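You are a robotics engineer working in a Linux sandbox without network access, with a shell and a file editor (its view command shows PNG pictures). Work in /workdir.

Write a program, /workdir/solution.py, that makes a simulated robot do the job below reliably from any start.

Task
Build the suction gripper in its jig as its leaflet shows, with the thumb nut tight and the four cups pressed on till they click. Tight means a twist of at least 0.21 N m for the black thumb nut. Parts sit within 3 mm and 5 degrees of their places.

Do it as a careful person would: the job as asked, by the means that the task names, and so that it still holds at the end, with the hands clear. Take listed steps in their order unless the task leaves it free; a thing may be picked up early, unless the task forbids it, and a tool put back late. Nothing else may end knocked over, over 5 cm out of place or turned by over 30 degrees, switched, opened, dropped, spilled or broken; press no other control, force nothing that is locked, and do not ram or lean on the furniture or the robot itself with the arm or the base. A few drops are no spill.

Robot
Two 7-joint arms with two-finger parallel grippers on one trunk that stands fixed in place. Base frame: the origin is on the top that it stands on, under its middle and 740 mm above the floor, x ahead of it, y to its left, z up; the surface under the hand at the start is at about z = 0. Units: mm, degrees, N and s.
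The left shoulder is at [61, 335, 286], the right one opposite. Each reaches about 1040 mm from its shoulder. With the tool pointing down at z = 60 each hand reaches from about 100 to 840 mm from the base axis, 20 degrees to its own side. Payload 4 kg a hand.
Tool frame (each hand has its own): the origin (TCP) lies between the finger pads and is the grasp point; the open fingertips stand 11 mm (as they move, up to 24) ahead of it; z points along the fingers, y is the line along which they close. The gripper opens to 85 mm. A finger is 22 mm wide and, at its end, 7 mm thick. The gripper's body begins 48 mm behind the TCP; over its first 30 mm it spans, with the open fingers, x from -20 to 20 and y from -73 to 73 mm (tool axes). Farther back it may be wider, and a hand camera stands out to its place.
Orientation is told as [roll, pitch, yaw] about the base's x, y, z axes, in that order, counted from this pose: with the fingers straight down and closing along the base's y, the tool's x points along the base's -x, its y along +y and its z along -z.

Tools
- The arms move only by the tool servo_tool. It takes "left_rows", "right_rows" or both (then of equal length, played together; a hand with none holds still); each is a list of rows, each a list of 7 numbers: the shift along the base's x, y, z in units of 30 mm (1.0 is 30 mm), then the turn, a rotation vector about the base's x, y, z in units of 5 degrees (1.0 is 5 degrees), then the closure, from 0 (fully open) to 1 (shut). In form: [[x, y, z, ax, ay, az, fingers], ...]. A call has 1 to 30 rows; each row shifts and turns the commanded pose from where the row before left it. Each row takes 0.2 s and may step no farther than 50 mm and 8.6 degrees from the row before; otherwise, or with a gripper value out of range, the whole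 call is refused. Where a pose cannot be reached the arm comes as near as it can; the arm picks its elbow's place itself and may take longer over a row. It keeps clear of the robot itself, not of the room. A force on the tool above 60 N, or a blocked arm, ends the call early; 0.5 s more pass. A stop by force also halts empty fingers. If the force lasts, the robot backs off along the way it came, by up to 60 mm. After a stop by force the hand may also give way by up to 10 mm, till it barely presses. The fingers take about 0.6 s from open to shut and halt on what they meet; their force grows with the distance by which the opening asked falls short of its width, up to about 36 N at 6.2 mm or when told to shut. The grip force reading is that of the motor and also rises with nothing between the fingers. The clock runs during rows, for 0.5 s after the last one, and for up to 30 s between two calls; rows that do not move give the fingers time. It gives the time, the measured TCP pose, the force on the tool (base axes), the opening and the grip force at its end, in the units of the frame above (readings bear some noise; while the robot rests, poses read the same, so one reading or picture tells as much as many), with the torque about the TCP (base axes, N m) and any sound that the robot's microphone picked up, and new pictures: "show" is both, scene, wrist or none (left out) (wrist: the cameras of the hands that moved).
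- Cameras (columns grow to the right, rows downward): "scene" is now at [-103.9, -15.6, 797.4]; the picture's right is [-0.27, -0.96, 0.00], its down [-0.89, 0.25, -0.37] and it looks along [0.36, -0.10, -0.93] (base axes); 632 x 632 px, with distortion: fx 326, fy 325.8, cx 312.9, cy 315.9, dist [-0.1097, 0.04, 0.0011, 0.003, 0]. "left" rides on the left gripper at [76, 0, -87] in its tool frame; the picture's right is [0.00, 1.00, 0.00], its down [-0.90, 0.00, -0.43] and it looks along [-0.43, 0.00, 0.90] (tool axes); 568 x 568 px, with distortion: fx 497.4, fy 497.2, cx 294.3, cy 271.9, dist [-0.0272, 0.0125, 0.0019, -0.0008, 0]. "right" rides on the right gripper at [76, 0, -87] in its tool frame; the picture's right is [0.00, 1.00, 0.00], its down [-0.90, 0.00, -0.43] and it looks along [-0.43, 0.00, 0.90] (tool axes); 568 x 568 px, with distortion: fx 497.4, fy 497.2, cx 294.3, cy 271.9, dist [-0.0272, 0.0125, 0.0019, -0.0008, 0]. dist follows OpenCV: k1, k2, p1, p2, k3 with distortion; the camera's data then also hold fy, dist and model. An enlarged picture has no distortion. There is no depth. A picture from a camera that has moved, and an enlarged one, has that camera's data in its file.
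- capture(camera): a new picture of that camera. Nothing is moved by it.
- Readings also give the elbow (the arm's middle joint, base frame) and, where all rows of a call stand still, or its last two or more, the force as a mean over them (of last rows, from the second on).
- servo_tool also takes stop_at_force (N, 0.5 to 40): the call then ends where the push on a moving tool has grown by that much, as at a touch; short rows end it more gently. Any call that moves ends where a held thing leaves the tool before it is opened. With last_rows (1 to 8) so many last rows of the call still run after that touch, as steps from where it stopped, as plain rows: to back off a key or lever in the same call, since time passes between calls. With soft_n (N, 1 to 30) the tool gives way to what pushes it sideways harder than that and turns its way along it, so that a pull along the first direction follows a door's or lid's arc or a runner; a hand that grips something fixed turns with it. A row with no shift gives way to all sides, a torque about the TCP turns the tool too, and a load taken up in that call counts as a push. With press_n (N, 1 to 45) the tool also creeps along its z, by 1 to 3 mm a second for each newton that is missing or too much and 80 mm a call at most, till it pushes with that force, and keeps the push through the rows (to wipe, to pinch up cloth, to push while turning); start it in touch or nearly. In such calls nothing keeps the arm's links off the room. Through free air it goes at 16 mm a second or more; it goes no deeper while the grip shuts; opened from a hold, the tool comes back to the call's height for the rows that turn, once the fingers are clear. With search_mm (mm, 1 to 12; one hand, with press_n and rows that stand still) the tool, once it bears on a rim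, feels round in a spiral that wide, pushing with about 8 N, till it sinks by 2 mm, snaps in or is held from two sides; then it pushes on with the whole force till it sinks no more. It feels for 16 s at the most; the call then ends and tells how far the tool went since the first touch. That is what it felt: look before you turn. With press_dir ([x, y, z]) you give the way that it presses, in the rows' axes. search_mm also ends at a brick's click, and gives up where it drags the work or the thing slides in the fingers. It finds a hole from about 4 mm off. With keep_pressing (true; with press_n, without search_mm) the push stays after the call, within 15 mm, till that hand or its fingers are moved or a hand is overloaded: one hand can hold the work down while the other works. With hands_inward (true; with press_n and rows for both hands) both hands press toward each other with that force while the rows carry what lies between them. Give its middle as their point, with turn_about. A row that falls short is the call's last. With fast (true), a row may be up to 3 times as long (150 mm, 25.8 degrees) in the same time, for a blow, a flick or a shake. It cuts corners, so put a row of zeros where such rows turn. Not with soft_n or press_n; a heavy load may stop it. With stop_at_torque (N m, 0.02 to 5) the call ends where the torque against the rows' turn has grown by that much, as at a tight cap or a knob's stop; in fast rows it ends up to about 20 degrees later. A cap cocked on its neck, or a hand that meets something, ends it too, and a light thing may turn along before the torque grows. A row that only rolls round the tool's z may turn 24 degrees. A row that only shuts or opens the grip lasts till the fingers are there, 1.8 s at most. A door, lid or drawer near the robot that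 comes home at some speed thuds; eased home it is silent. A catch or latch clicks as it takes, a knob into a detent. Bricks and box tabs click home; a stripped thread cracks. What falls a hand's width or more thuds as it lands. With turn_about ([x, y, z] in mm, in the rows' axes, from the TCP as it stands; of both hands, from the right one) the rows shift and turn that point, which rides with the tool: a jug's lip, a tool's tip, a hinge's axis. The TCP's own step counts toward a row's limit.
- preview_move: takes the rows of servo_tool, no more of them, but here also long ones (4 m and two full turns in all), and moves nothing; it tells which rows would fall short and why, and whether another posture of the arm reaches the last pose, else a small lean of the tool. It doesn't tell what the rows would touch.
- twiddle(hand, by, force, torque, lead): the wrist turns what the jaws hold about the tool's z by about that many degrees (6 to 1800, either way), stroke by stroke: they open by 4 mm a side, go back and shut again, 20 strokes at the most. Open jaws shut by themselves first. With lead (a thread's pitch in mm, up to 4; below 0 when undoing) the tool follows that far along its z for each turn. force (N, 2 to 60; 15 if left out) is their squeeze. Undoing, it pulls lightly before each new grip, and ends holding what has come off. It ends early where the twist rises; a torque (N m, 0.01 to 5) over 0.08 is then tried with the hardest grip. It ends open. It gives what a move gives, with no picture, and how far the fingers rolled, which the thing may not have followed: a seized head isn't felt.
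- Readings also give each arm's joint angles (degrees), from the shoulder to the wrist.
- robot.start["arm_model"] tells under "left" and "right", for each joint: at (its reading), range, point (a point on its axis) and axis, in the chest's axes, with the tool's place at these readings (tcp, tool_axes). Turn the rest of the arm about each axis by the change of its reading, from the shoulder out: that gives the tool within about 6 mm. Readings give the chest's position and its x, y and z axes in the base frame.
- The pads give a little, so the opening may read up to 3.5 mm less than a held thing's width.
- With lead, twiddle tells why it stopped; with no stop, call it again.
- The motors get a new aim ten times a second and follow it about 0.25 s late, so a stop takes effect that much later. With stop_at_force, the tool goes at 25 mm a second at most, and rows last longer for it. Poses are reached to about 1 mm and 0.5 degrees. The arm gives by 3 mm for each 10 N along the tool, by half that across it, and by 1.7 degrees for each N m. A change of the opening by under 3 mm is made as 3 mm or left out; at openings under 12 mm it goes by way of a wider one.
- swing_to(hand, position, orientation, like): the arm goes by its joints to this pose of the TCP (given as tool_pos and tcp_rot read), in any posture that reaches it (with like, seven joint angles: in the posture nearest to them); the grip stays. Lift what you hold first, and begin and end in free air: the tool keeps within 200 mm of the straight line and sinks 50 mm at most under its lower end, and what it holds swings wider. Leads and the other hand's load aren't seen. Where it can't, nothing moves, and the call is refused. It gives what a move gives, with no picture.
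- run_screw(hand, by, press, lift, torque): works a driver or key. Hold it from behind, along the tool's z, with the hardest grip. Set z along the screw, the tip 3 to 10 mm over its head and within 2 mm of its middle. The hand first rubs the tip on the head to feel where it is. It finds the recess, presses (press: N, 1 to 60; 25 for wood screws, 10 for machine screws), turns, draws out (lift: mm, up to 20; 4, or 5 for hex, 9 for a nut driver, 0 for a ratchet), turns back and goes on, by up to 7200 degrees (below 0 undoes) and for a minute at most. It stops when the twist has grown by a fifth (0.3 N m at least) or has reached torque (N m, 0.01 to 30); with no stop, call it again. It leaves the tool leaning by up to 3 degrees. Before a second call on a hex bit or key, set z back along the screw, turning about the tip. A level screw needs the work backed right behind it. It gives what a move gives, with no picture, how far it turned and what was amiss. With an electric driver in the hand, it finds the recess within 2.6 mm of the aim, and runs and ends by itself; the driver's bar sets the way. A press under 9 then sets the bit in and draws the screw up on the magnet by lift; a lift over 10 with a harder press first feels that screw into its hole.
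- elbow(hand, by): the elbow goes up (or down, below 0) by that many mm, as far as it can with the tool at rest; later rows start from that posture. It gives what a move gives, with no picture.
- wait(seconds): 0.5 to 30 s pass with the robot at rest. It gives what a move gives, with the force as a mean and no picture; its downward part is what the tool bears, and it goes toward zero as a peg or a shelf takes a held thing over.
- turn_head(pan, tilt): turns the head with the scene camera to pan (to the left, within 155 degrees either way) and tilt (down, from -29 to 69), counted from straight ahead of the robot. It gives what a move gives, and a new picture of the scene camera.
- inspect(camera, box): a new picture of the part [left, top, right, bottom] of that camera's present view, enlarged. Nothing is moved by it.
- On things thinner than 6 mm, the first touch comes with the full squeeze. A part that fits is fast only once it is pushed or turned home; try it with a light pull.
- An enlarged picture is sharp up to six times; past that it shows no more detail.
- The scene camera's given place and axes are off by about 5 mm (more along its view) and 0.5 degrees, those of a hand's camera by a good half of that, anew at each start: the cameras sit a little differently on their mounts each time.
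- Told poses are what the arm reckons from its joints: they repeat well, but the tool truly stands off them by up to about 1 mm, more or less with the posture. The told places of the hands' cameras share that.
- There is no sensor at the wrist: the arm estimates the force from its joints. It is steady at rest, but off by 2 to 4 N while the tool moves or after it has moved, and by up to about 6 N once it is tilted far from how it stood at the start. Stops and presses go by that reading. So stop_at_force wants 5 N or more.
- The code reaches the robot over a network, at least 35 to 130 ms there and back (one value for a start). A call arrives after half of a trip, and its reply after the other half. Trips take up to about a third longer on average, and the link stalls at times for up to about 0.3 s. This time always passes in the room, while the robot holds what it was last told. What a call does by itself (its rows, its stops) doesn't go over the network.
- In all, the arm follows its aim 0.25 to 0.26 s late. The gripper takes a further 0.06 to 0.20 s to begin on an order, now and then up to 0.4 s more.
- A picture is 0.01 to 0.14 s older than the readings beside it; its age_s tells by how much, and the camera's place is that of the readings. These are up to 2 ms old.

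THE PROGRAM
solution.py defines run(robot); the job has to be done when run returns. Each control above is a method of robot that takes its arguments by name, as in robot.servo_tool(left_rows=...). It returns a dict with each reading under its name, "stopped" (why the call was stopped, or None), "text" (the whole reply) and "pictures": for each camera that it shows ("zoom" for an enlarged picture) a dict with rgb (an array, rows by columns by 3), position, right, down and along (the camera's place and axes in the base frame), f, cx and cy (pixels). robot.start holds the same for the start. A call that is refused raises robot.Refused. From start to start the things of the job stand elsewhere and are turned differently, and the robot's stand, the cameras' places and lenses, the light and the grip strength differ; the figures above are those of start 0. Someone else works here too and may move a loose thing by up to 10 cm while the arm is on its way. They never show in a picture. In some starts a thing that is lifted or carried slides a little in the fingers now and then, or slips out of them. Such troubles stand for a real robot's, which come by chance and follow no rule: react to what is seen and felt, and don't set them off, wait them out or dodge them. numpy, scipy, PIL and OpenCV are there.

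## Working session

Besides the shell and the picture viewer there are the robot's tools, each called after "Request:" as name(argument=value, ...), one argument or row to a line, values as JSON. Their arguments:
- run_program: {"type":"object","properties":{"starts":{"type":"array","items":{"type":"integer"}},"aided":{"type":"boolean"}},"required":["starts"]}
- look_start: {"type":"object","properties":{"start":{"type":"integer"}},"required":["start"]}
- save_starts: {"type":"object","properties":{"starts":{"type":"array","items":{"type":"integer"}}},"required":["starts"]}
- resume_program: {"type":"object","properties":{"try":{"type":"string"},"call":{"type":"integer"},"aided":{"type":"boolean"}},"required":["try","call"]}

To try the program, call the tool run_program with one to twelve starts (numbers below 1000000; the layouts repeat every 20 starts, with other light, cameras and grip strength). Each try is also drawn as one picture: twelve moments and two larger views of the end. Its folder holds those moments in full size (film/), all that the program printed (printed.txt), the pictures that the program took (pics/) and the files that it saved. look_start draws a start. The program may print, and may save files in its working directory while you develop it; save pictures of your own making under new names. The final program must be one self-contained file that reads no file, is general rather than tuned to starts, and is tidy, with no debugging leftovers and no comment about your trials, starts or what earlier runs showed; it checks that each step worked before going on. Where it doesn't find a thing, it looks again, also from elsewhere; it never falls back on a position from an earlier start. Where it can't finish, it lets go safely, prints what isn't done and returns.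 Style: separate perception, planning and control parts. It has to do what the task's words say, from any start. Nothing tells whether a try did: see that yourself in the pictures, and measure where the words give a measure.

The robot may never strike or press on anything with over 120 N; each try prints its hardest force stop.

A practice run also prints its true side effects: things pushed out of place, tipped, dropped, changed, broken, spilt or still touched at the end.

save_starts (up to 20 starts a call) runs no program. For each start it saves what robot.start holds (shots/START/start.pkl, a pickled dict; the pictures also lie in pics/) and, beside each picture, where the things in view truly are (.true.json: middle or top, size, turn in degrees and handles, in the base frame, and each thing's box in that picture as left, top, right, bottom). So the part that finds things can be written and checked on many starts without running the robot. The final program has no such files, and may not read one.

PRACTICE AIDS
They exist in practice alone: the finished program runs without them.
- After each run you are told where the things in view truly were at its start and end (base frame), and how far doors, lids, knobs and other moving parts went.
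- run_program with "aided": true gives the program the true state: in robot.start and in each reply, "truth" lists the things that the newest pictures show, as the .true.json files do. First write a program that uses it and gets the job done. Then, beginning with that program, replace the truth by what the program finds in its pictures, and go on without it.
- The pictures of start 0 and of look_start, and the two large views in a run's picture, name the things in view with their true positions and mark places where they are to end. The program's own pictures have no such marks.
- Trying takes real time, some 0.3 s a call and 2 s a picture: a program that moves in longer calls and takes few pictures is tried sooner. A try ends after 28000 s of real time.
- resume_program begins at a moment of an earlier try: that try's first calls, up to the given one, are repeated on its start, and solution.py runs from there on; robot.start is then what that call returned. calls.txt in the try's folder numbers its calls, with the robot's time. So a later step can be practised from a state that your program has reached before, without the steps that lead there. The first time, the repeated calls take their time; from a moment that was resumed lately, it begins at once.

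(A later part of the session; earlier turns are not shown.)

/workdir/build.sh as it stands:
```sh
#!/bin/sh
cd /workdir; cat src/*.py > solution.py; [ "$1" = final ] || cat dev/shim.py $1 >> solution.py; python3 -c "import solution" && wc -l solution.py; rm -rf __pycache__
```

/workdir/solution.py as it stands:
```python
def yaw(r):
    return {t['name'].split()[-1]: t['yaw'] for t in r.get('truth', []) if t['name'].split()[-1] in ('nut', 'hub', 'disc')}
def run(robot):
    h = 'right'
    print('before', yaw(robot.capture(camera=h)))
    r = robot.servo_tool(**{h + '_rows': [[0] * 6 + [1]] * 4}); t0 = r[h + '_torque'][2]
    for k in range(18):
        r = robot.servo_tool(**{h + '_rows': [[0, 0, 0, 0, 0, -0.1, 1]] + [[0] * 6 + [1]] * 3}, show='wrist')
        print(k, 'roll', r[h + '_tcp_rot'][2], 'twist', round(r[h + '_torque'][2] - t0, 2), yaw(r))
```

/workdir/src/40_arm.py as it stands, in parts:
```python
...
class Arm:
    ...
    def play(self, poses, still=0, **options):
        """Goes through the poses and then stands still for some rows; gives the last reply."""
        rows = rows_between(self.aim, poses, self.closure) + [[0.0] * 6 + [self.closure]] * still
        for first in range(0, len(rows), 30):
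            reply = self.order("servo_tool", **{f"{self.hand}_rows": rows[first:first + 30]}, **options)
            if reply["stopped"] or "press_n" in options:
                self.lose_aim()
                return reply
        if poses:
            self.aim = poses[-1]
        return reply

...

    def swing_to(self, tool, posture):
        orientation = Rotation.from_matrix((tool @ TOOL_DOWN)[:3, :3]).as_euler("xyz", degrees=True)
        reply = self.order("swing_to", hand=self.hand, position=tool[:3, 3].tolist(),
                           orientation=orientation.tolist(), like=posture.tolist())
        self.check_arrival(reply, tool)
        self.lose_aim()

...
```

Request:
resume_program(
  try="055_start126",
  call=301,
  aided=true,
)

```text
start 126: the program ran to its end; ended at 806 s after 20 calls; force stops 0; side effects: grip thumb nut is still touched; picture: runs/057_start126/film.png
truly, at the start (base frame, mm): gripper hub middle [91.0, 57.0, 31.0], turned -174.0 degrees; brass cup holder middle [300.0, -354.0, 23.0], turned -113.0 degrees; brass cup holder middle [149.0, -116.0, 23.0], turned 19.0 degrees; brass cup holder middle [352.0, -377.0, 23.0], turned 177.0 degrees; brass cup holder middle [346.0, -269.0, 23.0], turned 175.0 degrees; long blue arm middle [171.0, 205.0, 7.0], turned -43.0 degrees; short black arm middle [433.0, -114.0, 7.0], turned -83.0 degrees; clamp disc middle [472.0, 138.0, 5.0], turned -36.0 degrees; black thumb nut middle [391.0, -233.0, 7.0], turned -23.0 degrees; red suction cup middle [336.0, 253.0, 15.0], turned 180.0 degrees; red suction cup middle [200.0, 31.0, 15.0], turned -122.0 degrees; red suction cup middle [125.0, -237.0, 15.0], turned 49.0 degrees; red suction cup middle [187.0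, -57.0, 15.0], turned -18.0 degrees; black top cover middle [405.0, -420.0, 9.0], turned -180.0 degrees; gripper leaflet middle [634.0, -50.0, 133.0], turned -90.0 degrees; orange lens middle [395.0, -520.0, 26.0], turned -180.0 degrees
truly, at the end (base frame, mm): gripper hub middle [320.0, -50.0, 41.0], turned -91.0 degrees; brass cup holder middle [370.0, -50.0, 33.0], turned -101.0 degrees; brass cup holder middle [320.0, 16.0, 33.0], turned 48.0 degrees; brass cup holder middle [320.0, -116.0, 33.0], turned -154.0 degrees; long blue arm middle [320.0, -50.0, 39.0], turned -91.0 degrees; short black arm middle [320.0, -50.0, 39.0], turned 179.0 degrees; clamp disc middle [320.0, -50.0, 50.0], turned -45.0 degrees; black thumb nut middle [320.0, -50.0, 62.0], turned -26.0 degrees; red suction cup middle [336.0, 253.0, 15.0], turned 180.0 degrees; red suction cup middle [200.0, 31.0, 15.0], turned -122.0 degrees; red suction cup middle [125.0, -237.0, 15.0], turned 49.0 degrees; red suction cup middle [187.0, -57.0, 15.0], turned -18.0 degrees; gripper leaflet middle [634.0, -50.0, 133.0], turned -90.0 degrees; black top cover middle [405.0, -420.0, 9.0], turned -180.0 degrees; green light insert middle [305.0, -440.0, 16.0], turned -180.0 degrees
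before {'hub': -89.0, 'disc': -44.0, 'nut': -21.0}
0 roll -135.4 twist 0.07 {'hub': -90.0, 'disc': -44.0, 'nut': -22.0}
1 roll -135.8 twist 0.06 {'hub': -90.0, 'disc': -45.0, 'nut': -22.0}
2 roll -136.2 twist 0.08 {'hub': -91.0, 'disc': -45.0, 'nut': -23.0}
3 roll -136.5 twist 0.16 {'hub': -91.0, 'disc': -45.0, 'nut': -23.0}
4 roll -137.1 twist 0.27 {'hub': -91.0, 'disc': -45.0, 'nut': -23.0}
5 roll -137.3 twist 0.24 {'hub': -91.0, 'disc': -45.0, 'nut': -23.0}
6 roll -137.9 twist 0.28 {'hub': -91.0, 'disc': -45.0, 'nut': -24.0}
7 roll -138.5 twist 0.32 {'hub': -91.0, 'disc': -45.0, 'nut': -24.0}
8 roll -138.7 twist 0.29 {'hub': -91.0, 'disc': -45.0, 'nut': -24.0}
9 roll -139.4 twist 0.28 {'hub': -91.0, 'disc': -45.0, 'nut': -24.0}
10 roll -140.0 twist 0.32 {'hub': -91.0, 'disc': -45.0, 'nut': -24.0}
11 roll -140.2 twist 0.28 {'hub': -91.0, 'disc': -45.0, 'nut': -25.0}
12 roll -140.8 twist 0.3 {'hub': -91.0, 'disc': -45.0, 'nut': -25.0}
13 roll -141.5 twist 0.27 {'hub': -91.0, 'disc': -45.0, 'nut': -25.0}
14 roll -142.2 twist 0.28 {'hub': -91.0, 'disc': -45.0, 'nut': -25.0}
15 roll -142.3 twist 0.28 {'hub': -91.0, 'disc': -45.0, 'nut': -25.0}
16 roll -143.0 twist 0.28 {'hub': -91.0, 'disc': -45.0, 'nut': -25.0}
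17 roll -143.6 twist 0.28 {'hub': -91.0, 'disc': -45.0, 'nut': -26.0}
```

```bash
cd /workdir; ./build.sh final; md5sum solution.py /tmp/solution_final_d.py
```

```text
2296 solution.py
61927f9e7552e5799884ba47ea4e2dc2  solution.py
61927f9e7552e5799884ba47ea4e2dc2  /tmp/solution_final_d.py
```

Request:
run_program(
  starts=[128,129,130,131,132,133,134,135,136,137,138,139],
  aided=false,
)

```text
start 128: the program ran to its end; ended at 1208 s after 530 calls; force stops 0; side effects: none; picture: runs/058_start128/film.png
truly, at the start (base frame, mm): gripper hub middle [388.0, -182.0, 31.0], turned 0.0 degrees; brass cup holder middle [240.0, -197.0, 23.0], turned -53.0 degrees; brass cup holder middle [293.0, -259.0, 23.0], turned 153.0 degrees; brass cup holder middle [172.0, -35.0, 23.0], turned -76.0 degrees; brass cup holder middle [226.0, -248.0, 23.0], turned 115.0 degrees; long blue arm middle [323.0, 175.0, 7.0], turned -134.0 degrees; short black arm middle [183.0, 124.0, 7.0], turned -65.0 degrees; clamp disc middle [442.0, -35.0, 5.0], turned 16.0 degrees; black thumb nut middle [463.0, -294.0, 7.0], turned 102.0 degrees; red suction cup middle [259.0, -342.0, 15.0], turned -116.0 degrees; red suction cup middle [329.0, 73.0, 15.0], turned 117.0 degrees; red suction cup middle [157.0, -145.0, 15.0], turned 92.0 degrees; red suction cup middle [57.0, -191.0, 15.0], turned -64.0 degrees; gripper leaflet middle [584.0, -50.0, 133.0], turned -90.0 degrees; orange lens middle [345.0, -520.0, 26.0], turned 180.0 degrees; black top cover middle [355.0, -420.0, 9.0], turned 180.0 degrees
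truly, at the end (base frame, mm): gripper hub middle [270.0, -50.0, 41.0], turned 90.0 degrees; brass cup holder middle [220.0, -50.0, 33.0], turned -82.0 degrees; brass cup holder middle [270.0, -116.0, 33.0], turned 153.0 degrees; brass cup holder middle [320.0, -50.0, 33.0], turned 51.0 degrees; brass cup holder middle [270.0, 16.0, 33.0], turned 130.0 degrees; long blue arm middle [270.0, -49.0, 39.0], turned -90.0 degrees; short black arm middle [269.0, -50.0, 39.0], turned -180.0 degrees; clamp disc middle [270.0, -50.0, 50.0], turned 32.0 degrees; black thumb nut middle [270.0, -50.0, 62.0], turned 133.0 degrees; red suction cup middle [320.0, -50.0, 62.0], turned -86.0 degrees; red suction cup middle [220.0, -50.0, 62.0], turned 72.0 degrees; red suction cup middle [270.0, -116.0, 62.0], turned 108.0 degrees; red suction cup middle [270.0, 16.0, 62.0], turned -34.0 degrees; orange lens middle [345.0, -520.0, 26.0], turned 180.0 degrees; red light insert middle [395.0, -610.0, 16.0], turned 180.0 degrees; black terminal base middle [235.0, -530.0, 21.0], turned 180.0 degrees
cup holder: the part has slipped out of the right hand
cup holder: the part has slipped out of the left hand
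long blue arm: the part has slipped out of the right hand

start 129: the program ran to its end; ended at 787 s after 319 calls; force stops 0; side effects: none; picture: runs/058_start129/film.png
truly, at the start (base frame, mm): gripper hub middle [410.0, 86.0, 31.0], turned 159.0 degrees; brass cup holder middle [124.0, 85.0, 23.0], turned -173.0 degrees; brass cup holder middle [410.0, -25.0, 23.0], turned 150.0 degrees; brass cup holder middle [130.0, 22.0, 23.0], turned 54.0 degrees; brass cup holder middle [164.0, 93.0, 23.0], turned -59.0 degrees; long blue arm middle [279.0, 209.0, 7.0], turned -87.0 degrees; short black arm middle [343.0, 239.0, 7.0], turned 79.0 degrees; clamp disc middle [207.0, 209.0, 5.0], turned 7.0 degrees; black thumb nut middle [259.0, -157.0, 7.0], turned -80.0 degrees; red suction cup middle [418.0, -148.0, 15.0], turned 144.0 degrees; red suction cup middle [146.0, -126.0, 15.0], turned -61.0 degrees; red suction cup middle [136.0, -66.0, 15.0], turned -139.0 degrees; red suction cup middle [339.0, -243.0, 15.0], turned 85.0 degrees; gripper leaflet middle [562.0, 50.0, 133.0], turned -89.0 degrees; black top cover middle [355.0, -370.0, 9.0], turned 180.0 degrees; green light insert middle [255.0, -390.0, 16.0], turned 180.0 degrees
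truly, at the end (base frame, mm): gripper hub middle [270.0, 0.0, 41.0], turned 90.0 degrees; brass cup holder middle [270.0, 66.0, 33.0], turned -179.0 degrees; brass cup holder middle [320.0, 0.0, 33.0], turned 126.0 degrees; brass cup holder middle [270.0, -66.0, 33.0], turned 24.0 degrees; brass cup holder middle [220.0, 0.0, 33.0], turned -34.0 degrees; long blue arm middle [270.0, 1.0, 39.0], turned -90.0 degrees; short black arm middle [270.0, 0.0, 39.0], turned 0.0 degrees; clamp disc middle [270.0, 0.0, 50.0], turned -9.0 degrees; black thumb nut middle [270.0, 0.0, 62.0], turned -92.0 degrees; red suction cup middle [320.0, 0.0, 62.0], turned 160.0 degrees; red suction cup middle [270.0, -66.0, 62.0], turned -47.0 degrees; red suction cup middle [270.0, 66.0, 62.0], turned -110.0 degrees; red suction cup middle [220.0, 0.0, 62.0], turned 116.0 degrees; orange lens middle [345.0, -470.0, 26.0], turned 180.0 degrees; red light insert middle [395.0, -560.0, 16.0], turned 180.0 degrees; black terminal base middle [235.0, -480.0, 21.0], turned 180.0 degrees
hub: the hub isn't where it was

start 130: the program ran to its end; ended at 1060 s after 418 calls; force stops 0; side effects: none; picture: runs/058_start130/film.png
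truly, at the start (base frame, mm): gripper hub middle [384.0, 212.0, 31.0], turned -152.0 degrees; brass cup holder middle [386.0, 128.0, 23.0], turned -161.0 degrees; brass cup holder middle [346.0, -344.0, 23.0], turned -96.0 degrees; brass cup holder middle [362.0, -215.0, 23.0], turned 37.0 degrees; brass cup holder middle [287.0, -197.0, 23.0], turned 93.0 degrees; long blue arm middle [144.0, -4.0, 7.0], turned -31.0 degrees; short black arm middle [468.0, -9.0, 7.0], turned -70.0 degrees; clamp disc middle [270.0, 181.0, 5.0], turned 8.0 degrees; black thumb nut middle [321.0, -151.0, 7.0], turned 88.0 degrees; red suction cup middle [110.0, 200.0, 15.0], turned -124.0 degrees; red suction cup middle [228.0, -235.0, 15.0], turned 37.0 degrees; red suction cup middle [447.0, -151.0, 15.0], turned 134.0 degrees; red suction cup middle [379.0, -148.0, 15.0], turned -162.0 degrees; gripper leaflet middle [622.0, -16.0, 133.0], turned -91.0 degrees; black top cover middle [405.0, -370.0, 9.0], turned 180.0 degrees; green light insert middle [305.0, -390.0, 16.0], turned 180.0 degrees
truly, at the end (base frame, mm): gripper hub middle [320.0, 0.0, 41.0], turned -90.0 degrees; brass cup holder middle [370.0, 0.0, 33.0], turned 168.0 degrees; brass cup holder middle [320.0, -67.0, 33.0], turned -52.0 degrees; long blue arm middle [320.0, -1.0, 39.0], turned -90.0 degrees; short black arm middle [320.0, 0.0, 39.0], turned -180.0 degrees; clamp disc middle [320.0, 0.0, 50.0], turned -14.0 degrees; black thumb nut middle [320.0, 0.0, 62.0], turned 79.0 degrees; red suction cup middle [320.0, 66.0, 62.0], turned -153.0 degrees; red suction cup middle [320.0, -67.0, 62.0], turned 53.0 degrees; red suction cup middle [370.0, 0.0, 62.0], turned 149.0 degrees; red suction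 cup middle [270.0, 0.0, 62.0], turned -132.0 degrees; orange lens middle [395.0, -470.0, 26.0], turned 180.0 degrees; black terminal base middle [285.0, -480.0, 21.0], turned 180.0 degrees; red light insert middle [445.0, -560.0, 16.0], turned 180.0 degrees; green light insert middle [305.0, -390.0, 16.0], turned 180.0 degrees; stack light leaflet middle [633.0, -620.0, 133.0], turned -90.0 degrees
hub: the part has slipped out of the right hand
hub: the part has slipped out of the left hand
hub: the part has slipped out of the left hand

start 131: the program ran to its end; ended at 802 s after 328 calls; force stops 0; side effects: none; picture: runs/058_start131/film.png
truly, at the start (base frame, mm): gripper hub middle [367.0, 196.0, 31.0], turned 25.0 degrees; brass cup holder middle [259.0, -262.0, 23.0], turned -175.0 degrees; brass cup holder middle [320.0, -242.0, 23.0], turned -146.0 degrees; brass cup holder middle [445.0, -304.0, 23.0], turned 44.0 degrees; brass cup holder middle [477.0, -235.0, 23.0], turned -173.0 degrees; long blue arm middle [142.0, 9.0, 7.0], turned 180.0 degrees; short black arm middle [393.0, 85.0, 7.0], turned 26.0 degrees; clamp disc middle [249.0, 67.0, 5.0], turned -89.0 degrees; black thumb nut middle [416.0, -245.0, 7.0], turned -108.0 degrees; red suction cup middle [95.0, -105.0, 15.0], turned -70.0 degrees; red suction cup middle [430.0, -152.0, 15.0], turned 3.0 degrees; red suction cup middle [232.0, -351.0, 15.0], turned -168.0 degrees; red suction cup middle [494.0, -386.0, 15.0], turned 105.0 degrees; black top cover middle [405.0, -470.0, 9.0], turned 180.0 degrees; orange lens middle [395.0, -570.0, 26.0], turned 180.0 degrees; gripper leaflet middle [634.0, -100.0, 133.0], turned -90.0 degrees
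truly, at the end (base frame, mm): gripper hub middle [320.0, -100.0, 41.0], turned -90.0 degrees; brass cup holder middle [320.0, -34.0, 33.0], turned -159.0 degrees; brass cup holder middle [370.0, -100.0, 33.0], turned 73.0 degrees; long blue arm middle [320.0, -101.0, 39.0], turned 90.0 degrees; short black arm middle [320.0, -100.0, 39.0], turned 0.0 degrees; clamp disc middle [320.0, -101.0, 50.0], turned -118.0 degrees; black thumb nut middle [320.0, -100.0, 62.0], turned -109.0 degrees; red suction cup middle [320.0, -34.0, 62.0], turned -39.0 degrees; red suction cup middle [270.0, -100.0, 62.0], turned 2.0 degrees; red suction cup middle [320.0, -167.0, 62.0], turned -153.0 degrees; red suction cup middle [370.0, -100.0, 62.0], turned 149.0 degrees; orange lens middle [395.0, -570.0, 26.0], turned 180.0 degrees; black terminal base middle [285.0, -580.0, 21.0], turned 180.0 degrees; green light insert middle [305.0, -490.0, 16.0], turned 180.0 degrees; red light insert middle [445.0, -660.0, 16.0], turned 180.0 degrees; black top cover middle [405.0, -470.0, 9.0], turned 180.0 degrees
hub: the hub isn't where it was

start 132: the program ran to its end; ended at 839 s after 343 calls; force stops 0; side effects: none; picture: runs/058_start132/film.png
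truly, at the start (base frame, mm): gripper hub middle [141.0, -87.0, 31.0], turned -144.0 degrees; brass cup holder middle [165.0, -186.0, 23.0], turned 156.0 degrees; brass cup holder middle [404.0, -414.0, 23.0], turned -156.0 degrees; brass cup holder middle [365.0, 80.0, 23.0], turned -155.0 degrees; brass cup holder middle [209.0, -158.0, 23.0], turned -146.0 degrees; long blue arm middle [404.0, 17.0, 7.0], turned 3.0 degrees; short black arm middle [107.0, 72.0, 7.0], turned 70.0 degrees; clamp disc middle [458.0, -212.0, 5.0], turned 5.0 degrees; black thumb nut middle [293.0, -270.0, 7.0], turned -66.0 degrees; red suction cup middle [473.0, 150.0, 15.0], turned -45.0 degrees; red suction cup middle [219.0, -63.0, 15.0], turned -127.0 degrees; red suction cup middle [339.0, -394.0, 15.0], turned 136.0 degrees; red suction cup middle [529.0, -270.0, 15.0], turned -69.0 degrees; gripper leaflet middle [622.0, 2.0, 133.0], turned -90.0 degrees; black top cover middle [405.0, -470.0, 9.0], turned 180.0 degrees; green light insert middle [305.0, -490.0, 16.0], turned 180.0 degrees
truly, at the end (base frame, mm): gripper hub middle [320.0, -100.0, 41.0], turned -90.0 degrees; brass cup holder middle [320.0, -34.0, 33.0], turned -173.0 degrees; brass cup holder middle [370.0, -100.0, 33.0], turned -103.0 degrees; brass cup holder middle [270.0, -100.0, 33.0], turned -140.0 degrees; long blue arm middle [320.0, -100.0, 39.0], turned -90.0 degrees; short black arm middle [320.0, -100.0, 39.0], turned 0.0 degrees; clamp disc middle [320.0, -101.0, 50.0], turned 35.0 degrees; black thumb nut middle [320.0, -100.0, 62.0], turned -80.0 degrees; red suction cup middle [270.0, -100.0, 62.0], turned -60.0 degrees; red suction cup middle [320.0, -34.0, 62.0], turned -112.0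 degrees; red suction cup middle [370.0, -100.0, 62.0], turned -179.0 degrees; red suction cup middle [320.0, -166.0, 62.0], turned -38.0 degrees; orange lens middle [395.0, -570.0, 26.0], turned 180.0 degrees; black terminal base middle [285.0, -580.0, 21.0], turned 180.0 degrees; green light insert middle [305.0, -490.0, 16.0], turned 180.0 degrees; red light insert middle [445.0, -660.0, 16.0], turned 180.0 degrees
long blue arm: the long blue arm isn't where it was

start 133: the program ran to its end; ended at 719 s after 294 calls; force stops 0; side effects: none; picture: runs/058_start133/film.png
truly, at the start (base frame, mm): gripper hub middle [273.0, 173.0, 31.0], turned 62.0 degrees; brass cup holder middle [365.0, -231.0, 23.0], turned -153.0 degrees; brass cup holder middle [195.0, -260.0, 23.0], turned 14.0 degrees; brass cup holder middle [484.0, -172.0, 23.0], turned 89.0 degrees; brass cup holder middle [308.0, -268.0, 23.0], turned -82.0 degrees; long blue arm middle [404.0, 255.0, 7.0], turned 120.0 degrees; short black arm middle [393.0, 124.0, 7.0], turned 160.0 degrees; clamp disc middle [266.0, 286.0, 5.0], turned 33.0 degrees; black thumb nut middle [170.0, -37.0, 7.0], turned -75.0 degrees; red suction cup middle [396.0, -132.0, 15.0], turned -150.0 degrees; red suction cup middle [166.0, 42.0, 15.0], turned 107.0 degrees; red suction cup middle [330.0, -150.0, 15.0], turned -157.0 degrees; red suction cup middle [147.0, -124.0, 15.0], turned 43.0 degrees; black top cover middle [405.0, -370.0, 9.0], turned 180.0 degrees; gripper leaflet middle [634.0, 0.0, 133.0], turned -90.0 degrees; green light insert middle [305.0, -390.0, 16.0], turned 180.0 degrees
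truly, at the end (base frame, mm): gripper hub middle [320.0, 0.0, 41.0], turned 90.0 degrees; brass cup holder middle [270.0, 0.0, 33.0], turned -117.0 degrees; brass cup holder middle [370.0, 0.0, 33.0], turned 119.0 degrees; brass cup holder middle [320.0, -66.0, 33.0], turned -63.0 degrees; long blue arm middle [320.0, 1.0, 39.0], turned 90.0 degrees; short black arm middle [320.0, 0.0, 39.0], turned -180.0 degrees; clamp disc middle [321.0, 0.0, 50.0], turned 18.0 degrees; black thumb nut middle [320.0, 0.0, 62.0], turned -119.0 degrees; red suction cup middle [370.0, 0.0, 62.0], turned -135.0 degrees; red suction cup middle [320.0, -66.0, 62.0], turned 121.0 degrees; red suction cup middle [270.0, 0.0, 62.0], turned -127.0 degrees; red suction cup middle [320.0, 66.0, 62.0], turned 74.0 degrees; orange lens middle [395.0, -470.0, 26.0], turned 180.0 degrees; black terminal base middle [285.0, -480.0, 21.0], turned 180.0 degrees; red light insert middle [445.0, -560.0, 16.0], turned 180.0 degrees; green light insert middle [305.0, -390.0, 16.0], turned 180.0 degrees

start 134: the program ran to its end; ended at 1218 s after 545 calls; force stops 0; side effects: none; picture: runs/058_start134/film.png
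truly, at the start (base frame, mm): gripper hub middle [407.0, 38.0, 31.0], turned -4.0 degrees; brass cup holder middle [401.0, -267.0, 23.0], turned -178.0 degrees; brass cup holder middle [152.0, -163.0, 23.0], turned 88.0 degrees; brass cup holder middle [57.0, -78.0, 23.0], turned 64.0 degrees; brass cup holder middle [408.0, -89.0, 23.0], turned 127.0 degrees; long blue arm middle [329.0, 173.0, 7.0], turned 25.0 degrees; short black arm middle [246.0, -277.0, 7.0], turned -71.0 degrees; clamp disc middle [206.0, 189.0, 5.0], turned -100.0 degrees; black thumb nut middle [436.0, -178.0, 7.0], turned 126.0 degrees; red suction cup middle [450.0, -348.0, 15.0], turned -122.0 degrees; red suction cup middle [185.0, -408.0, 15.0], turned 129.0 degrees; red suction cup middle [258.0, -385.0, 15.0], turned 94.0 degrees; gripper leaflet middle [584.0, -100.0, 133.0], turned -90.0 degrees; stack light leaflet middle [583.0, -720.0, 133.0], turned -90.0 degrees; orange lens middle [345.0, -570.0, 26.0], turned 180.0 degrees; red light insert middle [395.0, -660.0, 16.0], turned 180.0 degrees
truly, at the end (base frame, mm): gripper hub middle [270.0, -100.0, 41.0], turned 90.0 degrees; brass cup holder middle [270.0, -34.0, 33.0], turned 102.0 degrees; brass cup holder middle [320.0, -100.0, 33.0], turned 110.0 degrees; brass cup holder middle [220.0, -100.0, 33.0], turned 133.0 degrees; long blue arm middle [270.0, -100.0, 39.0], turned 90.0 degrees; short black arm middle [270.0, -100.0, 39.0], turned 0.0 degrees; clamp disc middle [271.0, -100.0, 50.0], turned -129.0 degrees; black thumb nut middle [270.0, -100.0, 62.0], turned 138.0 degrees; red suction cup middle [270.0, -34.0, 62.0], turned -63.0 degrees; red suction cup middle [220.0, -100.0, 62.0], turned 113.0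 degrees; red suction cup middle [320.0, -100.0, 62.0], turned -66.0 degrees; red suction cup middle [270.0, -166.0, 62.0], turned 95.0 degrees; orange lens middle [345.0, -570.0, 26.0], turned 180.0 degrees; black terminal base middle [235.0, -580.0, 21.0], turned 180.0 degrees; red light insert middle [395.0, -660.0, 16.0], turned 180.0 degrees; green light insert middle [255.0, -490.0, 16.0], turned 180.0 degrees
cup holder: no cup holder is in sight and in reach

start 135: the program ran to its end; ended at 749 s after 305 calls; force stops 0; side effects: none; picture: runs/058_start135/film.png
truly, at the start (base frame, mm): gripper hub middle [216.0, 169.0, 31.0], turned -21.0 degrees; brass cup holder middle [160.0, -98.0, 23.0], turned 29.0 degrees; brass cup holder middle [199.0, 37.0, 23.0], turned 45.0 degrees; brass cup holder middle [354.0, -183.0, 23.0], turned 41.0 degrees; brass cup holder middle [446.0, -123.0, 23.0], turned -1.0 degrees; long blue arm middle [439.0, 228.0, 7.0], turned -4.0 degrees; short black arm middle [360.0, 58.0, 7.0], turned 3.0 degrees; clamp disc middle [195.0, 260.0, 5.0], turned 133.0 degrees; black thumb nut middle [97.0, -238.0, 7.0], turned -32.0 degrees; red suction cup middle [237.0, -164.0, 15.0], turned 75.0 degrees; red suction cup middle [331.0, 150.0, 15.0], turned 54.0 degrees; red suction cup middle [241.0, -402.0, 15.0], turned -118.0 degrees; red suction cup middle [446.0, -191.0, 15.0], turned -99.0 degrees; gripper leaflet middle [599.0, -115.0, 133.0], turned -84.0 degrees; black top cover middle [405.0, -420.0, 9.0], turned 180.0 degrees; green light insert middle [305.0, -440.0, 16.0], turned 180.0 degrees
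truly, at the end (base frame, mm): gripper hub middle [320.0, -50.0, 41.0], turned -90.0 degrees; brass cup holder middle [320.0, 16.0, 33.0], turned 59.0 degrees; brass cup holder middle [320.0, -116.0, 33.0], turned 45.0 degrees; brass cup holder middle [270.0, -50.0, 33.0], turned 72.0 degrees; brass cup holder middle [370.0, -50.0, 33.0], turned 17.0 degrees; long blue arm middle [320.0, -50.0, 39.0], turned -89.0 degrees; short black arm middle [320.0, -50.0, 39.0], turned -179.0 degrees; clamp disc middle [320.0, -50.0, 50.0], turned 104.0 degrees; black thumb nut middle [320.0, -50.0, 62.0], turned -57.0 degrees; red suction cup middle [320.0, 16.0, 62.0], turned 90.0 degrees; red suction cup middle [270.0, -50.0, 62.0], turned 54.0 degrees; red suction cup middle [320.0, -116.0, 62.0], turned -103.0 degrees; red suction cup middle [370.0, -50.0, 62.0], turned -83.0 degrees; orange lens middle [395.0, -520.0, 26.0], turned 180.0 degrees; black terminal base middle [285.0, -530.0, 21.0], turned 180.0 degrees; red light insert middle [445.0, -610.0, 16.0], turned 180.0 degrees

start 136: the program ran to its end; ended at 811 s after 307 calls; force stops 0; side effects: none; picture: runs/058_start136/film.png
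truly, at the start (base frame, mm): gripper hub middle [390.0, 116.0, 31.0], turned -19.0 degrees; brass cup holder middle [462.0, -172.0, 23.0], turned 62.0 degrees; brass cup holder middle [314.0, -222.0, 23.0], turned 17.0 degrees; brass cup holder middle [255.0, -185.0, 23.0], turned -23.0 degrees; brass cup holder middle [421.0, 6.0, 23.0], turned -169.0 degrees; long blue arm middle [125.0, -7.0, 7.0], turned -41.0 degrees; short black arm middle [117.0, 178.0, 7.0], turned 133.0 degrees; clamp disc middle [310.0, 146.0, 5.0], turned 156.0 degrees; black thumb nut middle [315.0, -289.0, 7.0], turned -96.0 degrees; red suction cup middle [438.0, -75.0, 15.0], turned -84.0 degrees; red suction cup middle [359.0, -358.0, 15.0], turned 41.0 degrees; red suction cup middle [405.0, -212.0, 15.0], turned 9.0 degrees; red suction cup middle [146.0, -288.0, 15.0], turned -38.0 degrees; gripper leaflet middle [628.0, -85.0, 133.0], turned -91.0 degrees; black top cover middle [405.0, -420.0, 9.0], turned 180.0 degrees; orange lens middle [395.0, -520.0, 26.0], turned 180.0 degrees
truly, at the end (base frame, mm): gripper hub middle [320.0, -50.0, 41.0], turned 90.0 degrees; brass cup holder middle [320.0, 16.0, 33.0], turned -9.0 degrees; brass cup holder middle [370.0, -50.0, 33.0], turned -169.0 degrees; long blue arm middle [320.0, -50.0, 39.0], turned -90.0 degrees; short black arm middle [320.0, -50.0, 39.0], turned 0.0 degrees; clamp disc middle [320.0, -50.0, 50.0], turned 141.0 degrees; black thumb nut middle [320.0, -50.0, 62.0], turned -109.0 degrees; red suction cup middle [320.0, -116.0, 62.0], turned -99.0 degrees; red suction cup middle [370.0, -50.0, 62.0], turned 87.0 degrees; red suction cup middle [270.0, -50.0, 62.0], turned 39.0 degrees; red suction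 cup middle [320.0, 16.0, 62.0], turned -8.0 degrees; orange lens middle [395.0, -520.0, 26.0], turned 180.0 degrees; black terminal base middle [285.0, -530.0, 21.0], turned 180.0 degrees; red light insert middle [445.0, -610.0, 16.0], turned 180.0 degrees; green light insert middle [305.0, -440.0, 16.0], turned 180.0 degrees; black top cover middle [405.0, -420.0, 9.0], turned 180.0 degrees

start 137: the program ran to its end; ended at 690 s after 297 calls; force stops 0; side effects: none; picture: runs/058_start137/film.png
truly, at the start (base frame, mm): gripper hub middle [318.0, 217.0, 31.0], turned 73.0 degrees; brass cup holder middle [125.0, -262.0, 23.0], turned 14.0 degrees; brass cup holder middle [243.0, -203.0, 23.0], turned -6.0 degrees; brass cup holder middle [335.0, -255.0, 23.0], turned 149.0 degrees; brass cup holder middle [415.0, -147.0, 23.0], turned -44.0 degrees; long blue arm middle [66.0, 144.0, 7.0], turned 62.0 degrees; short black arm middle [180.0, 40.0, 7.0], turned 109.0 degrees; clamp disc middle [161.0, 140.0, 5.0], turned -3.0 degrees; black thumb nut middle [190.0, -66.0, 7.0], turned 75.0 degrees; red suction cup middle [458.0, 177.0, 15.0], turned 20.0 degrees; red suction cup middle [451.0, -89.0, 15.0], turned -136.0 degrees; red suction cup middle [164.0, -125.0, 15.0], turned 162.0 degrees; red suction cup middle [192.0, -296.0, 15.0], turned 3.0 degrees; gripper leaflet middle [627.0, -72.0, 133.0], turned -89.0 degrees; black top cover middle [405.0, -420.0, 9.0], turned 180.0 degrees; green light insert middle [305.0, -440.0, 16.0], turned 180.0 degrees
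truly, at the end (base frame, mm): gripper hub middle [320.0, -50.0, 41.0], turned 90.0 degrees; brass cup holder middle [320.0, 16.0, 33.0], turned 30.0 degrees; brass cup holder middle [320.0, -116.0, 33.0], turned 9.0 degrees; brass cup holder middle [270.0, -50.0, 33.0], turned 179.0 degrees; brass cup holder middle [370.0, -50.0, 33.0], turned -44.0 degrees; long blue arm middle [320.0, -50.0, 39.0], turned 90.0 degrees; short black arm middle [320.0, -50.0, 39.0], turned 0.0 degrees; clamp disc middle [320.0, -49.0, 50.0], turned -32.0 degrees; black thumb nut middle [320.0, -50.0, 62.0], turned 31.0 degrees; red suction cup middle [370.0, -50.0, 62.0], turned -11.0 degrees; red suction cup middle [270.0, -50.0, 62.0], turned -121.0 degrees; red suction cup middle [320.0, 16.0, 62.0], turned -168.0 degrees; red suction cup middle [320.0, -116.0, 62.0], turned 17.0 degrees; orange lens middle [395.0, -520.0, 26.0], turned 180.0 degrees; black terminal base middle [285.0, -530.0, 21.0], turned 180.0 degrees; red light insert middle [445.0, -610.0, 16.0], turned 180.0 degrees

start 138: the program ran to its end; ended at 726 s after 307 calls; force stops 0; side effects: none; picture: runs/058_start138/film.png
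truly, at the start (base frame, mm): gripper hub middle [176.0, 337.0, 31.0], turned 156.0 degrees; brass cup holder middle [234.0, -190.0, 23.0], turned -30.0 degrees; brass cup holder middle [199.0, 105.0, 23.0], turned 175.0 degrees; brass cup holder middle [394.0, -204.0, 23.0], turned -152.0 degrees; brass cup holder middle [448.0, -22.0, 23.0], turned 127.0 degrees; long blue arm middle [158.0, 11.0, 7.0], turned 144.0 degrees; short black arm middle [477.0, 291.0, 7.0], turned -88.0 degrees; clamp disc middle [213.0, 182.0, 5.0], turned 99.0 degrees; black thumb nut middle [419.0, -82.0, 7.0], turned 130.0 degrees; red suction cup middle [451.0, -193.0, 15.0], turned -18.0 degrees; red suction cup middle [337.0, 204.0, 15.0], turned -53.0 degrees; red suction cup middle [194.0, -98.0, 15.0], turned -142.0 degrees; red suction cup middle [206.0, -244.0, 15.0], turned -30.0 degrees; gripper leaflet middle [619.0, 55.0, 133.0], turned -89.0 degrees; black top cover middle [405.0, -320.0, 9.0], turned 180.0 degrees; green light insert middle [305.0, -340.0, 16.0], turned 180.0 degrees
truly, at the end (base frame, mm): gripper hub middle [320.0, 50.0, 41.0], turned -90.0 degrees; brass cup holder middle [320.0, -16.0, 33.0], turned -14.0 degrees; brass cup holder middle [320.0, 116.0, 33.0], turned 162.0 degrees; brass cup holder middle [270.0, 50.0, 33.0], turned -152.0 degrees; brass cup holder middle [370.0, 50.0, 33.0], turned 141.0 degrees; long blue arm middle [320.0, 50.0, 39.0], turned 90.0 degrees; short black arm middle [320.0, 50.0, 39.0], turned 0.0 degrees; clamp disc middle [320.0, 50.0, 50.0], turned 83.0 degrees; black thumb nut middle [320.0, 50.0, 62.0], turned 118.0 degrees; red suction cup middle [370.0, 50.0, 62.0], turned -2.0 degrees; red suction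 cup middle [320.0, -16.0, 62.0], turned -84.0 degrees; red suction cup middle [320.0, 116.0, 62.0], turned -111.0 degrees; red suction cup middle [270.0, 50.0, 62.0], turned 15.0 degrees; red light insert middle [445.0, -510.0, 16.0], turned 180.0 degrees; orange lens middle [395.0, -420.0, 26.0], turned 180.0 degrees; black terminal base middle [285.0, -430.0, 21.0], turned 180.0 degrees

start 139: the program ran to its end; ended at 1290 s after 586 calls; force stops 0; side effects: none; picture: runs/058_start139/film.png
truly, at the start (base frame, mm): gripper hub middle [305.0, 309.0, 31.0], turned 130.0 degrees; brass cup holder middle [291.0, 10.0, 23.0], turned -25.0 degrees; brass cup holder middle [199.0, -28.0, 23.0], turned 170.0 degrees; brass cup holder middle [201.0, -156.0, 23.0], turned 143.0 degrees; brass cup holder middle [185.0, 81.0, 23.0], turned 59.0 degrees; long blue arm middle [340.0, 413.0, 7.0], turned -3.0 degrees; short black arm middle [457.0, 370.0, 7.0], turned 99.0 degrees; black thumb nut middle [462.0, 108.0, 7.0], turned -146.0 degrees; red suction cup middle [473.0, 202.0, 15.0], turned 168.0 degrees; red suction cup middle [390.0, 1.0, 15.0], turned -161.0 degrees; red suction cup middle [242.0, -85.0, 15.0], turned 132.0 degrees; red suction cup middle [422.0, -134.0, 15.0], turned 109.0 degrees; gripper leaflet middle [634.0, 150.0, 133.0], turned -90.0 degrees; black top cover middle [405.0, -220.0, 9.0], turned 180.0 degrees; green light insert middle [305.0, -240.0, 16.0], turned 180.0 degrees; orange lens middle [395.0, -320.0, 26.0], turned 180.0 degrees
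truly, at the end (base frame, mm): gripper hub middle [320.0, 150.0, 41.0], turned 90.0 degrees; brass cup holder middle [320.0, 84.0, 33.0], turned 155.0 degrees; brass cup holder middle [370.0, 150.0, 33.0], turned -128.0 degrees; brass cup holder middle [320.0, 216.0, 33.0], turned 47.0 degrees; long blue arm middle [320.0, 150.0, 39.0], turned -90.0 degrees; short black arm middle [320.0, 150.0, 39.0], turned -180.0 degrees; clamp disc middle [320.0, 150.0, 50.0], turned -114.0 degrees; black thumb nut middle [320.0, 150.0, 62.0], turned -160.0 degrees; red suction cup middle [370.0, 150.0, 62.0], turned 154.0 degrees; red suction cup middle [320.0, 84.0, 62.0], turned -147.0 degrees; red suction cup middle [320.0, 216.0, 62.0], turned 146.0 degrees; red suction cup middle [270.0, 150.0, 62.0], turned 124.0 degrees; red light insert middle [445.0, -410.0, 16.0], turned 180.0 degrees; stack light leaflet middle [634.0, -470.0, 133.0], turned -90.0 degrees; orange lens middle [395.0, -320.0, 26.0], turned 180.0 degrees; black terminal base middle [285.0, -330.0, 21.0], turned 180.0 degrees
hub: the part has slipped out of the right hand
cup holder: the part has slipped out of the left hand
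cup holder: the hand has no room to put the cup holder down as it holds it
```

```bash
cd /workdir; sed -n 1,400p runs/058_start134/calls.txt | awk '{print $1,$2,$4}' | tr '\n' ';' | sed 's/servo_tool/s/g; s/swing_to/w/g; s/inspect/I/g' | cut -c1500-4700; echo; ./build.sh; grep -n "def sweep" -A22 src/30_plan.py; grep -n "def leads" -A16 src/30_plan.py; grep -n "def to_move" -A16 src/30_plan.py
```

```text
256.7 w;139 256.8 I;140 257.6 s;141 259.4 w;142 261.2 w;143 263.0 w;144 263.1 I;145 271.2 s;146 272.7 w;147 274.2 w;148 275.6 w;149 277.1 w;150 278.5 w;151 280.1 w;152 281.8 w;153 283.9 w;154 284.0 I;155 286.7 s;156 287.9 w;157 289.3 w;158 289.4 I;159 290.1 s;160 291.5 w;161 292.8 w;162 292.9 I;163 302.3 s;164 303.9 w;165 305.7 w;166 307.1 w;167 308.4 w;168 309.9 w;169 311.2 w;170 312.7 w;171 312.7 I;172 315.0 s;173 317.0 w;174 319.0 w;175 319.1 I;176 319.9 s;177 321.5 w;178 323.1 w;179 324.7 w;180 324.8 I;181 332.9 s;182 334.3 w;183 336.6 w;184 338.4 w;185 339.8 w;186 341.2 w;187 342.6 w;188 344.0 w;189 344.1 I;190 346.4 s;191 348.4 w;192 350.6 w;193 352.6 w;194 352.6 I;195 353.4 s;196 355.5 w;197 357.5 w;198 359.6 w;199 361.7 w;200 361.7 I;201 368.5 s;202 369.9 w;203 371.3 w;204 373.4 w;205 375.6 w;206 377.7 w;207 379.8 w;208 381.9 w;209 384.0 w;210 386.1 w;211 388.3 w;212 390.4 w;213 392.5 w;214 393.7 w;215 395.0 w;216 396.8 w;217 398.3 w;218 398.3 I;219 400.7 s;220 402.7 w;221 404.7 w;222 406.6 w;223 408.6 w;224 408.7 I;225 409.5 s;226 411.7 w;227 414.0 w;228 416.2 w;229 418.3 w;230 418.4 I;231 449.6 s;232 450.4 s;233 451.9 w;234 453.3 w;235 454.8 w;236 456.0 w;237 457.2 w;238 457.3 I;239 458.8 s;240 462.3 s;241 465.5 w;242 466.6 turn_head;243 466.6 I;244 466.7 I;245 472.4 s;246 478.0 s;247 478.1 I;248 479.8 s;249 481.1 w;250 482.8 w;251 484.6 w;252 484.6 I;253 485.4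 s;254 487.2 w;255 488.8 w;256 488.9 I;257 497.6 s;258 499.1 w;259 500.5 w;260 504.1 s;261 510.1 w;262 514.6 s;263 518.4 s;264 518.5 I;265 520.6 s;266 520.7 I;267 522.0 s;268 524.4 s;269 525.9 s;270 528.1 s;271 528.1 I;272 530.8 s;273 530.9 I;274 533.3 s;275 533.3 I;276 534.7 s;277 537.3 s;278 538.3 s;279 539.6 s;280 541.6 s;281 541.7 I;282 545.1 s;283 545.2 I;284 549.0 s;285 549.0 I;286 552.8 s;287 552.9 I;288 554.9 s;289 559.4 s;290 561.5 w;291 565.0 s;292 570.0 s;293 570.1 I;294 572.3 s;295 572.4 I;296 573.8 s;297 576.1 s;298 577.5 s;299 579.6 s;300 579.7 I;301 582.8 s;302 582.9 I;303 585.0 s;304 585.0 I;305 586.5 s;306 592.4 s;307 593.8 s;308 595.8 s;309 595.8 I;310 597.6 s;311 601.2 s;312 603.1 w;313 607.6 s;314 611.8 s;315 611.9 I;316 614.1 s;317 614.1 I;318 615.5 s;319 617.9 s;320 619.5 s;321 621.6 s;322 621.7 I;323 625.1 s;324 625.1 I;325 627.2 s;326 627.3 I;327 628.8 s;328 628.9 I;329 630.4 s;330 635.7 s;331 637.1 s;332 639.0 s;333 639.1 I;334 641.1 s;335 645.7 s;336 651.6 w;337 655.2 s;338 659.0 s;339 659.0 I;340 661.2 s;341 661.2 I;342 662.5 s;343 664.9 s;344 666.3 s;345 668.4 s;346 668.5 I;347 671.3 s;348 671.4 I;349 673.0 s;350 673.0 I;351 674.6 s;352 679.0 s;353 680.4 s;354 682.3 s;355 682.4 I;356 684.9 s;357 685.0 I;358 687.1 s;359 687.2 I;360 688.5 s;361 690.9 s;362 692.4 s;363 694.6 s;364 694.7 I;365 696.9 s;366 697.0 I;367 698.6 s;368 698.6 I;369 700.0 s;370 702.5 s;371 703.9 s;372 705.1 s;373 769.9 twiddle;374 842.1 twiddle;375 880.5 twiddle;376 892.2 twiddle;377 894.2 s;378 897.2 s;379 897.3 I;380 899.4 s;381 899.5 I;382 900.9 s;383 903.2 s;384 904.8 s;385 907.0 s;386 907.1 I;387 910.3 s;388 910.4 I;389 912.2 s;390 912.3 I;391 913.8 s;392 916.7 s;393 919.2 s;394 920.6 s;395 922.6 s;396 924.3 s;397 927.9 s;398 933.8 w;399 938.4 s;400 942.6 s;

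2414 solution.py
421:    def sweep(self, kind, stagger):
422-        """Places that cover the bench, first those near a lost part and those that the head doesn't see."""
423-        places = grid(np.arange(25.0, 560.0, 130.0), self.jig.pose[1, 3] + span(520.0, 130.0), [15.0])
424-        places[:, :2] += stagger
425-        lost = self.last_places(kind)
426-
427-        def remoteness(place):
428-            unseen = np.count_nonzero(np.abs(self.unseen - place).max(1) < 65)
429-            return min(norm(place - other) for other in lost or [self.jig.middle]) - 30 * math.sqrt(unseen)
430-
431-        return lost[:2] + sorted(filter(on_bench, places), key=remoteness)
432-
433-
434-def crowding(clearance):
435-    """The cost of a small gap."""
436-    return math.inf if clearance < LEAST_CLEARANCE else max(14.0 - clearance, 0.0) ** 2 / 5
437-
438-
439-def cheapest_first(options, further_cost, limit=math.inf):
440-    """The items of (cost, item) pairs under a limit, by their whole cost; its dear part is reckoned late."""
441-    queue = [(cost, True, index) for index, (cost, _) in enumerate(options)]
442-    heapq.heapify(queue)
443-    while queue and queue[0][0] < limit:
334:    def leads(self, kind, news, spots):
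335-        """Places to look for a part: where one has turned up or was lost, patches of its colour, the jig."""
336-        places = news + self.last_places(kind)
337-        if len(places) > len(news):
338-            spots = sorted(spots, key=lambda spot: norm(spot - places[len(news)]))[:4]
339-            spots += list(apply(self.jig.pose, [(45, 0, 20), (-45, 0, 20), (0, 0, 60)]))
340-            places += sorted(spots, key=lambda spot: norm(spot - places[len(news)]))
341-        return [place for index, place in enumerate(places)
342-                if index < len(news) or all(norm(place - other) > 35 for other in places[:index])]
343-
344-    def lost_at(self, kind, place):
345-        return [thing for thing in self.lost if thing.kind is kind and norm((thing.middle - place)[:2]) < 20]
346-
347-    def on_its_pin(self, step):
348-        """The loose part, if there is one, that sits on the stud or pin to which a step fastens it."""
349-        for thing in self.loose:
350-            miss = thing.middle - self.at_seat(step).middle
359:    def to_move(self, kind):
360-        """Groups of loose parts to take: first those on the jig or on each other, then those of a kind.
361-
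362-        While none of the kind is known, the toppled parts stand for it, as one may hide it.
363-        """
364-        strays = [thing for thing in self.loose if thing.bottom > 4 or self.is_over_jig(thing.skin)]
365-        due = ([thing for thing in best_first(self.loose) if thing.kind is kind]
366-               or [thing for thing in self.loose if tilt(thing.pose) > 5])
367-        groups = sorted(strays, key=lambda thing: -thing.bottom), sorted(due, key=turns_to_upright)
368-        return [group + self.neighbours(group) for group in groups if group]
369-
370-    def neighbours(self, things):
371-        room = Room([thing.skin for thing in things])
372-        gaps = {other: room.load_clearance(other) for other in self.loose if other not in things}
373-        return sorted((other for other in gaps if gaps[other] < 45), key=gaps.get)
374-
375-    def doubt(self, kind, hand, grasp):
```

Request:
run_program(
  starts=[134],
  aided=true,
)

```text
start 134: the program ran to its end; ended at 1226 s after 547 calls; force stops 0; side effects: none; picture: runs/059_start134/film.png
truly, at the start (base frame, mm): gripper hub middle [407.0, 38.0, 31.0], turned -4.0 degrees; brass cup holder middle [401.0, -267.0, 23.0], turned -178.0 degrees; brass cup holder middle [152.0, -163.0, 23.0], turned 88.0 degrees; brass cup holder middle [57.0, -78.0, 23.0], turned 64.0 degrees; brass cup holder middle [408.0, -89.0, 23.0], turned 127.0 degrees; long blue arm middle [329.0, 173.0, 7.0], turned 25.0 degrees; short black arm middle [246.0, -277.0, 7.0], turned -71.0 degrees; clamp disc middle [206.0, 189.0, 5.0], turned -100.0 degrees; black thumb nut middle [436.0, -178.0, 7.0], turned 126.0 degrees; red suction cup middle [450.0, -348.0, 15.0], turned -122.0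 degrees; red suction cup middle [185.0, -408.0, 15.0], turned 129.0 degrees; red suction cup middle [258.0, -385.0, 15.0], turned 94.0 degrees; gripper leaflet middle [584.0, -100.0, 133.0], turned -90.0 degrees; stack light leaflet middle [583.0, -720.0, 133.0], turned -90.0 degrees; orange lens middle [345.0, -570.0, 26.0], turned 180.0 degrees; red light insert middle [395.0, -660.0, 16.0], turned 180.0 degrees
truly, at the end (base frame, mm): gripper hub middle [270.0, -100.0, 41.0], turned 90.0 degrees; brass cup holder middle [270.0, -34.0, 33.0], turned 102.0 degrees; brass cup holder middle [320.0, -100.0, 33.0], turned 105.0 degrees; brass cup holder middle [220.0, -100.0, 33.0], turned 127.0 degrees; long blue arm middle [270.0, -99.0, 39.0], turned 90.0 degrees; short black arm middle [270.0, -100.0, 39.0], turned 0.0 degrees; clamp disc middle [270.0, -99.0, 50.0], turned -130.0 degrees; black thumb nut middle [270.0, -100.0, 62.0], turned 124.0 degrees; red suction cup middle [270.0, -166.0, 62.0], turned -77.0 degrees; red suction cup middle [220.0, -100.0, 62.0], turned 114.0 degrees; red suction cup middle [320.0, -100.0, 62.0], turned -76.0 degrees; red suction cup middle [270.0, -34.0, 62.0], turned 109.0 degrees; orange lens middle [345.0, -570.0, 26.0], turned 180.0 degrees; black terminal base middle [235.0, -580.0, 21.0], turned 180.0 degrees; red light insert middle [395.0, -660.0, 16.0], turned 180.0 degrees; green light insert middle [255.0, -490.0, 16.0], turned 180.0 degrees
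```

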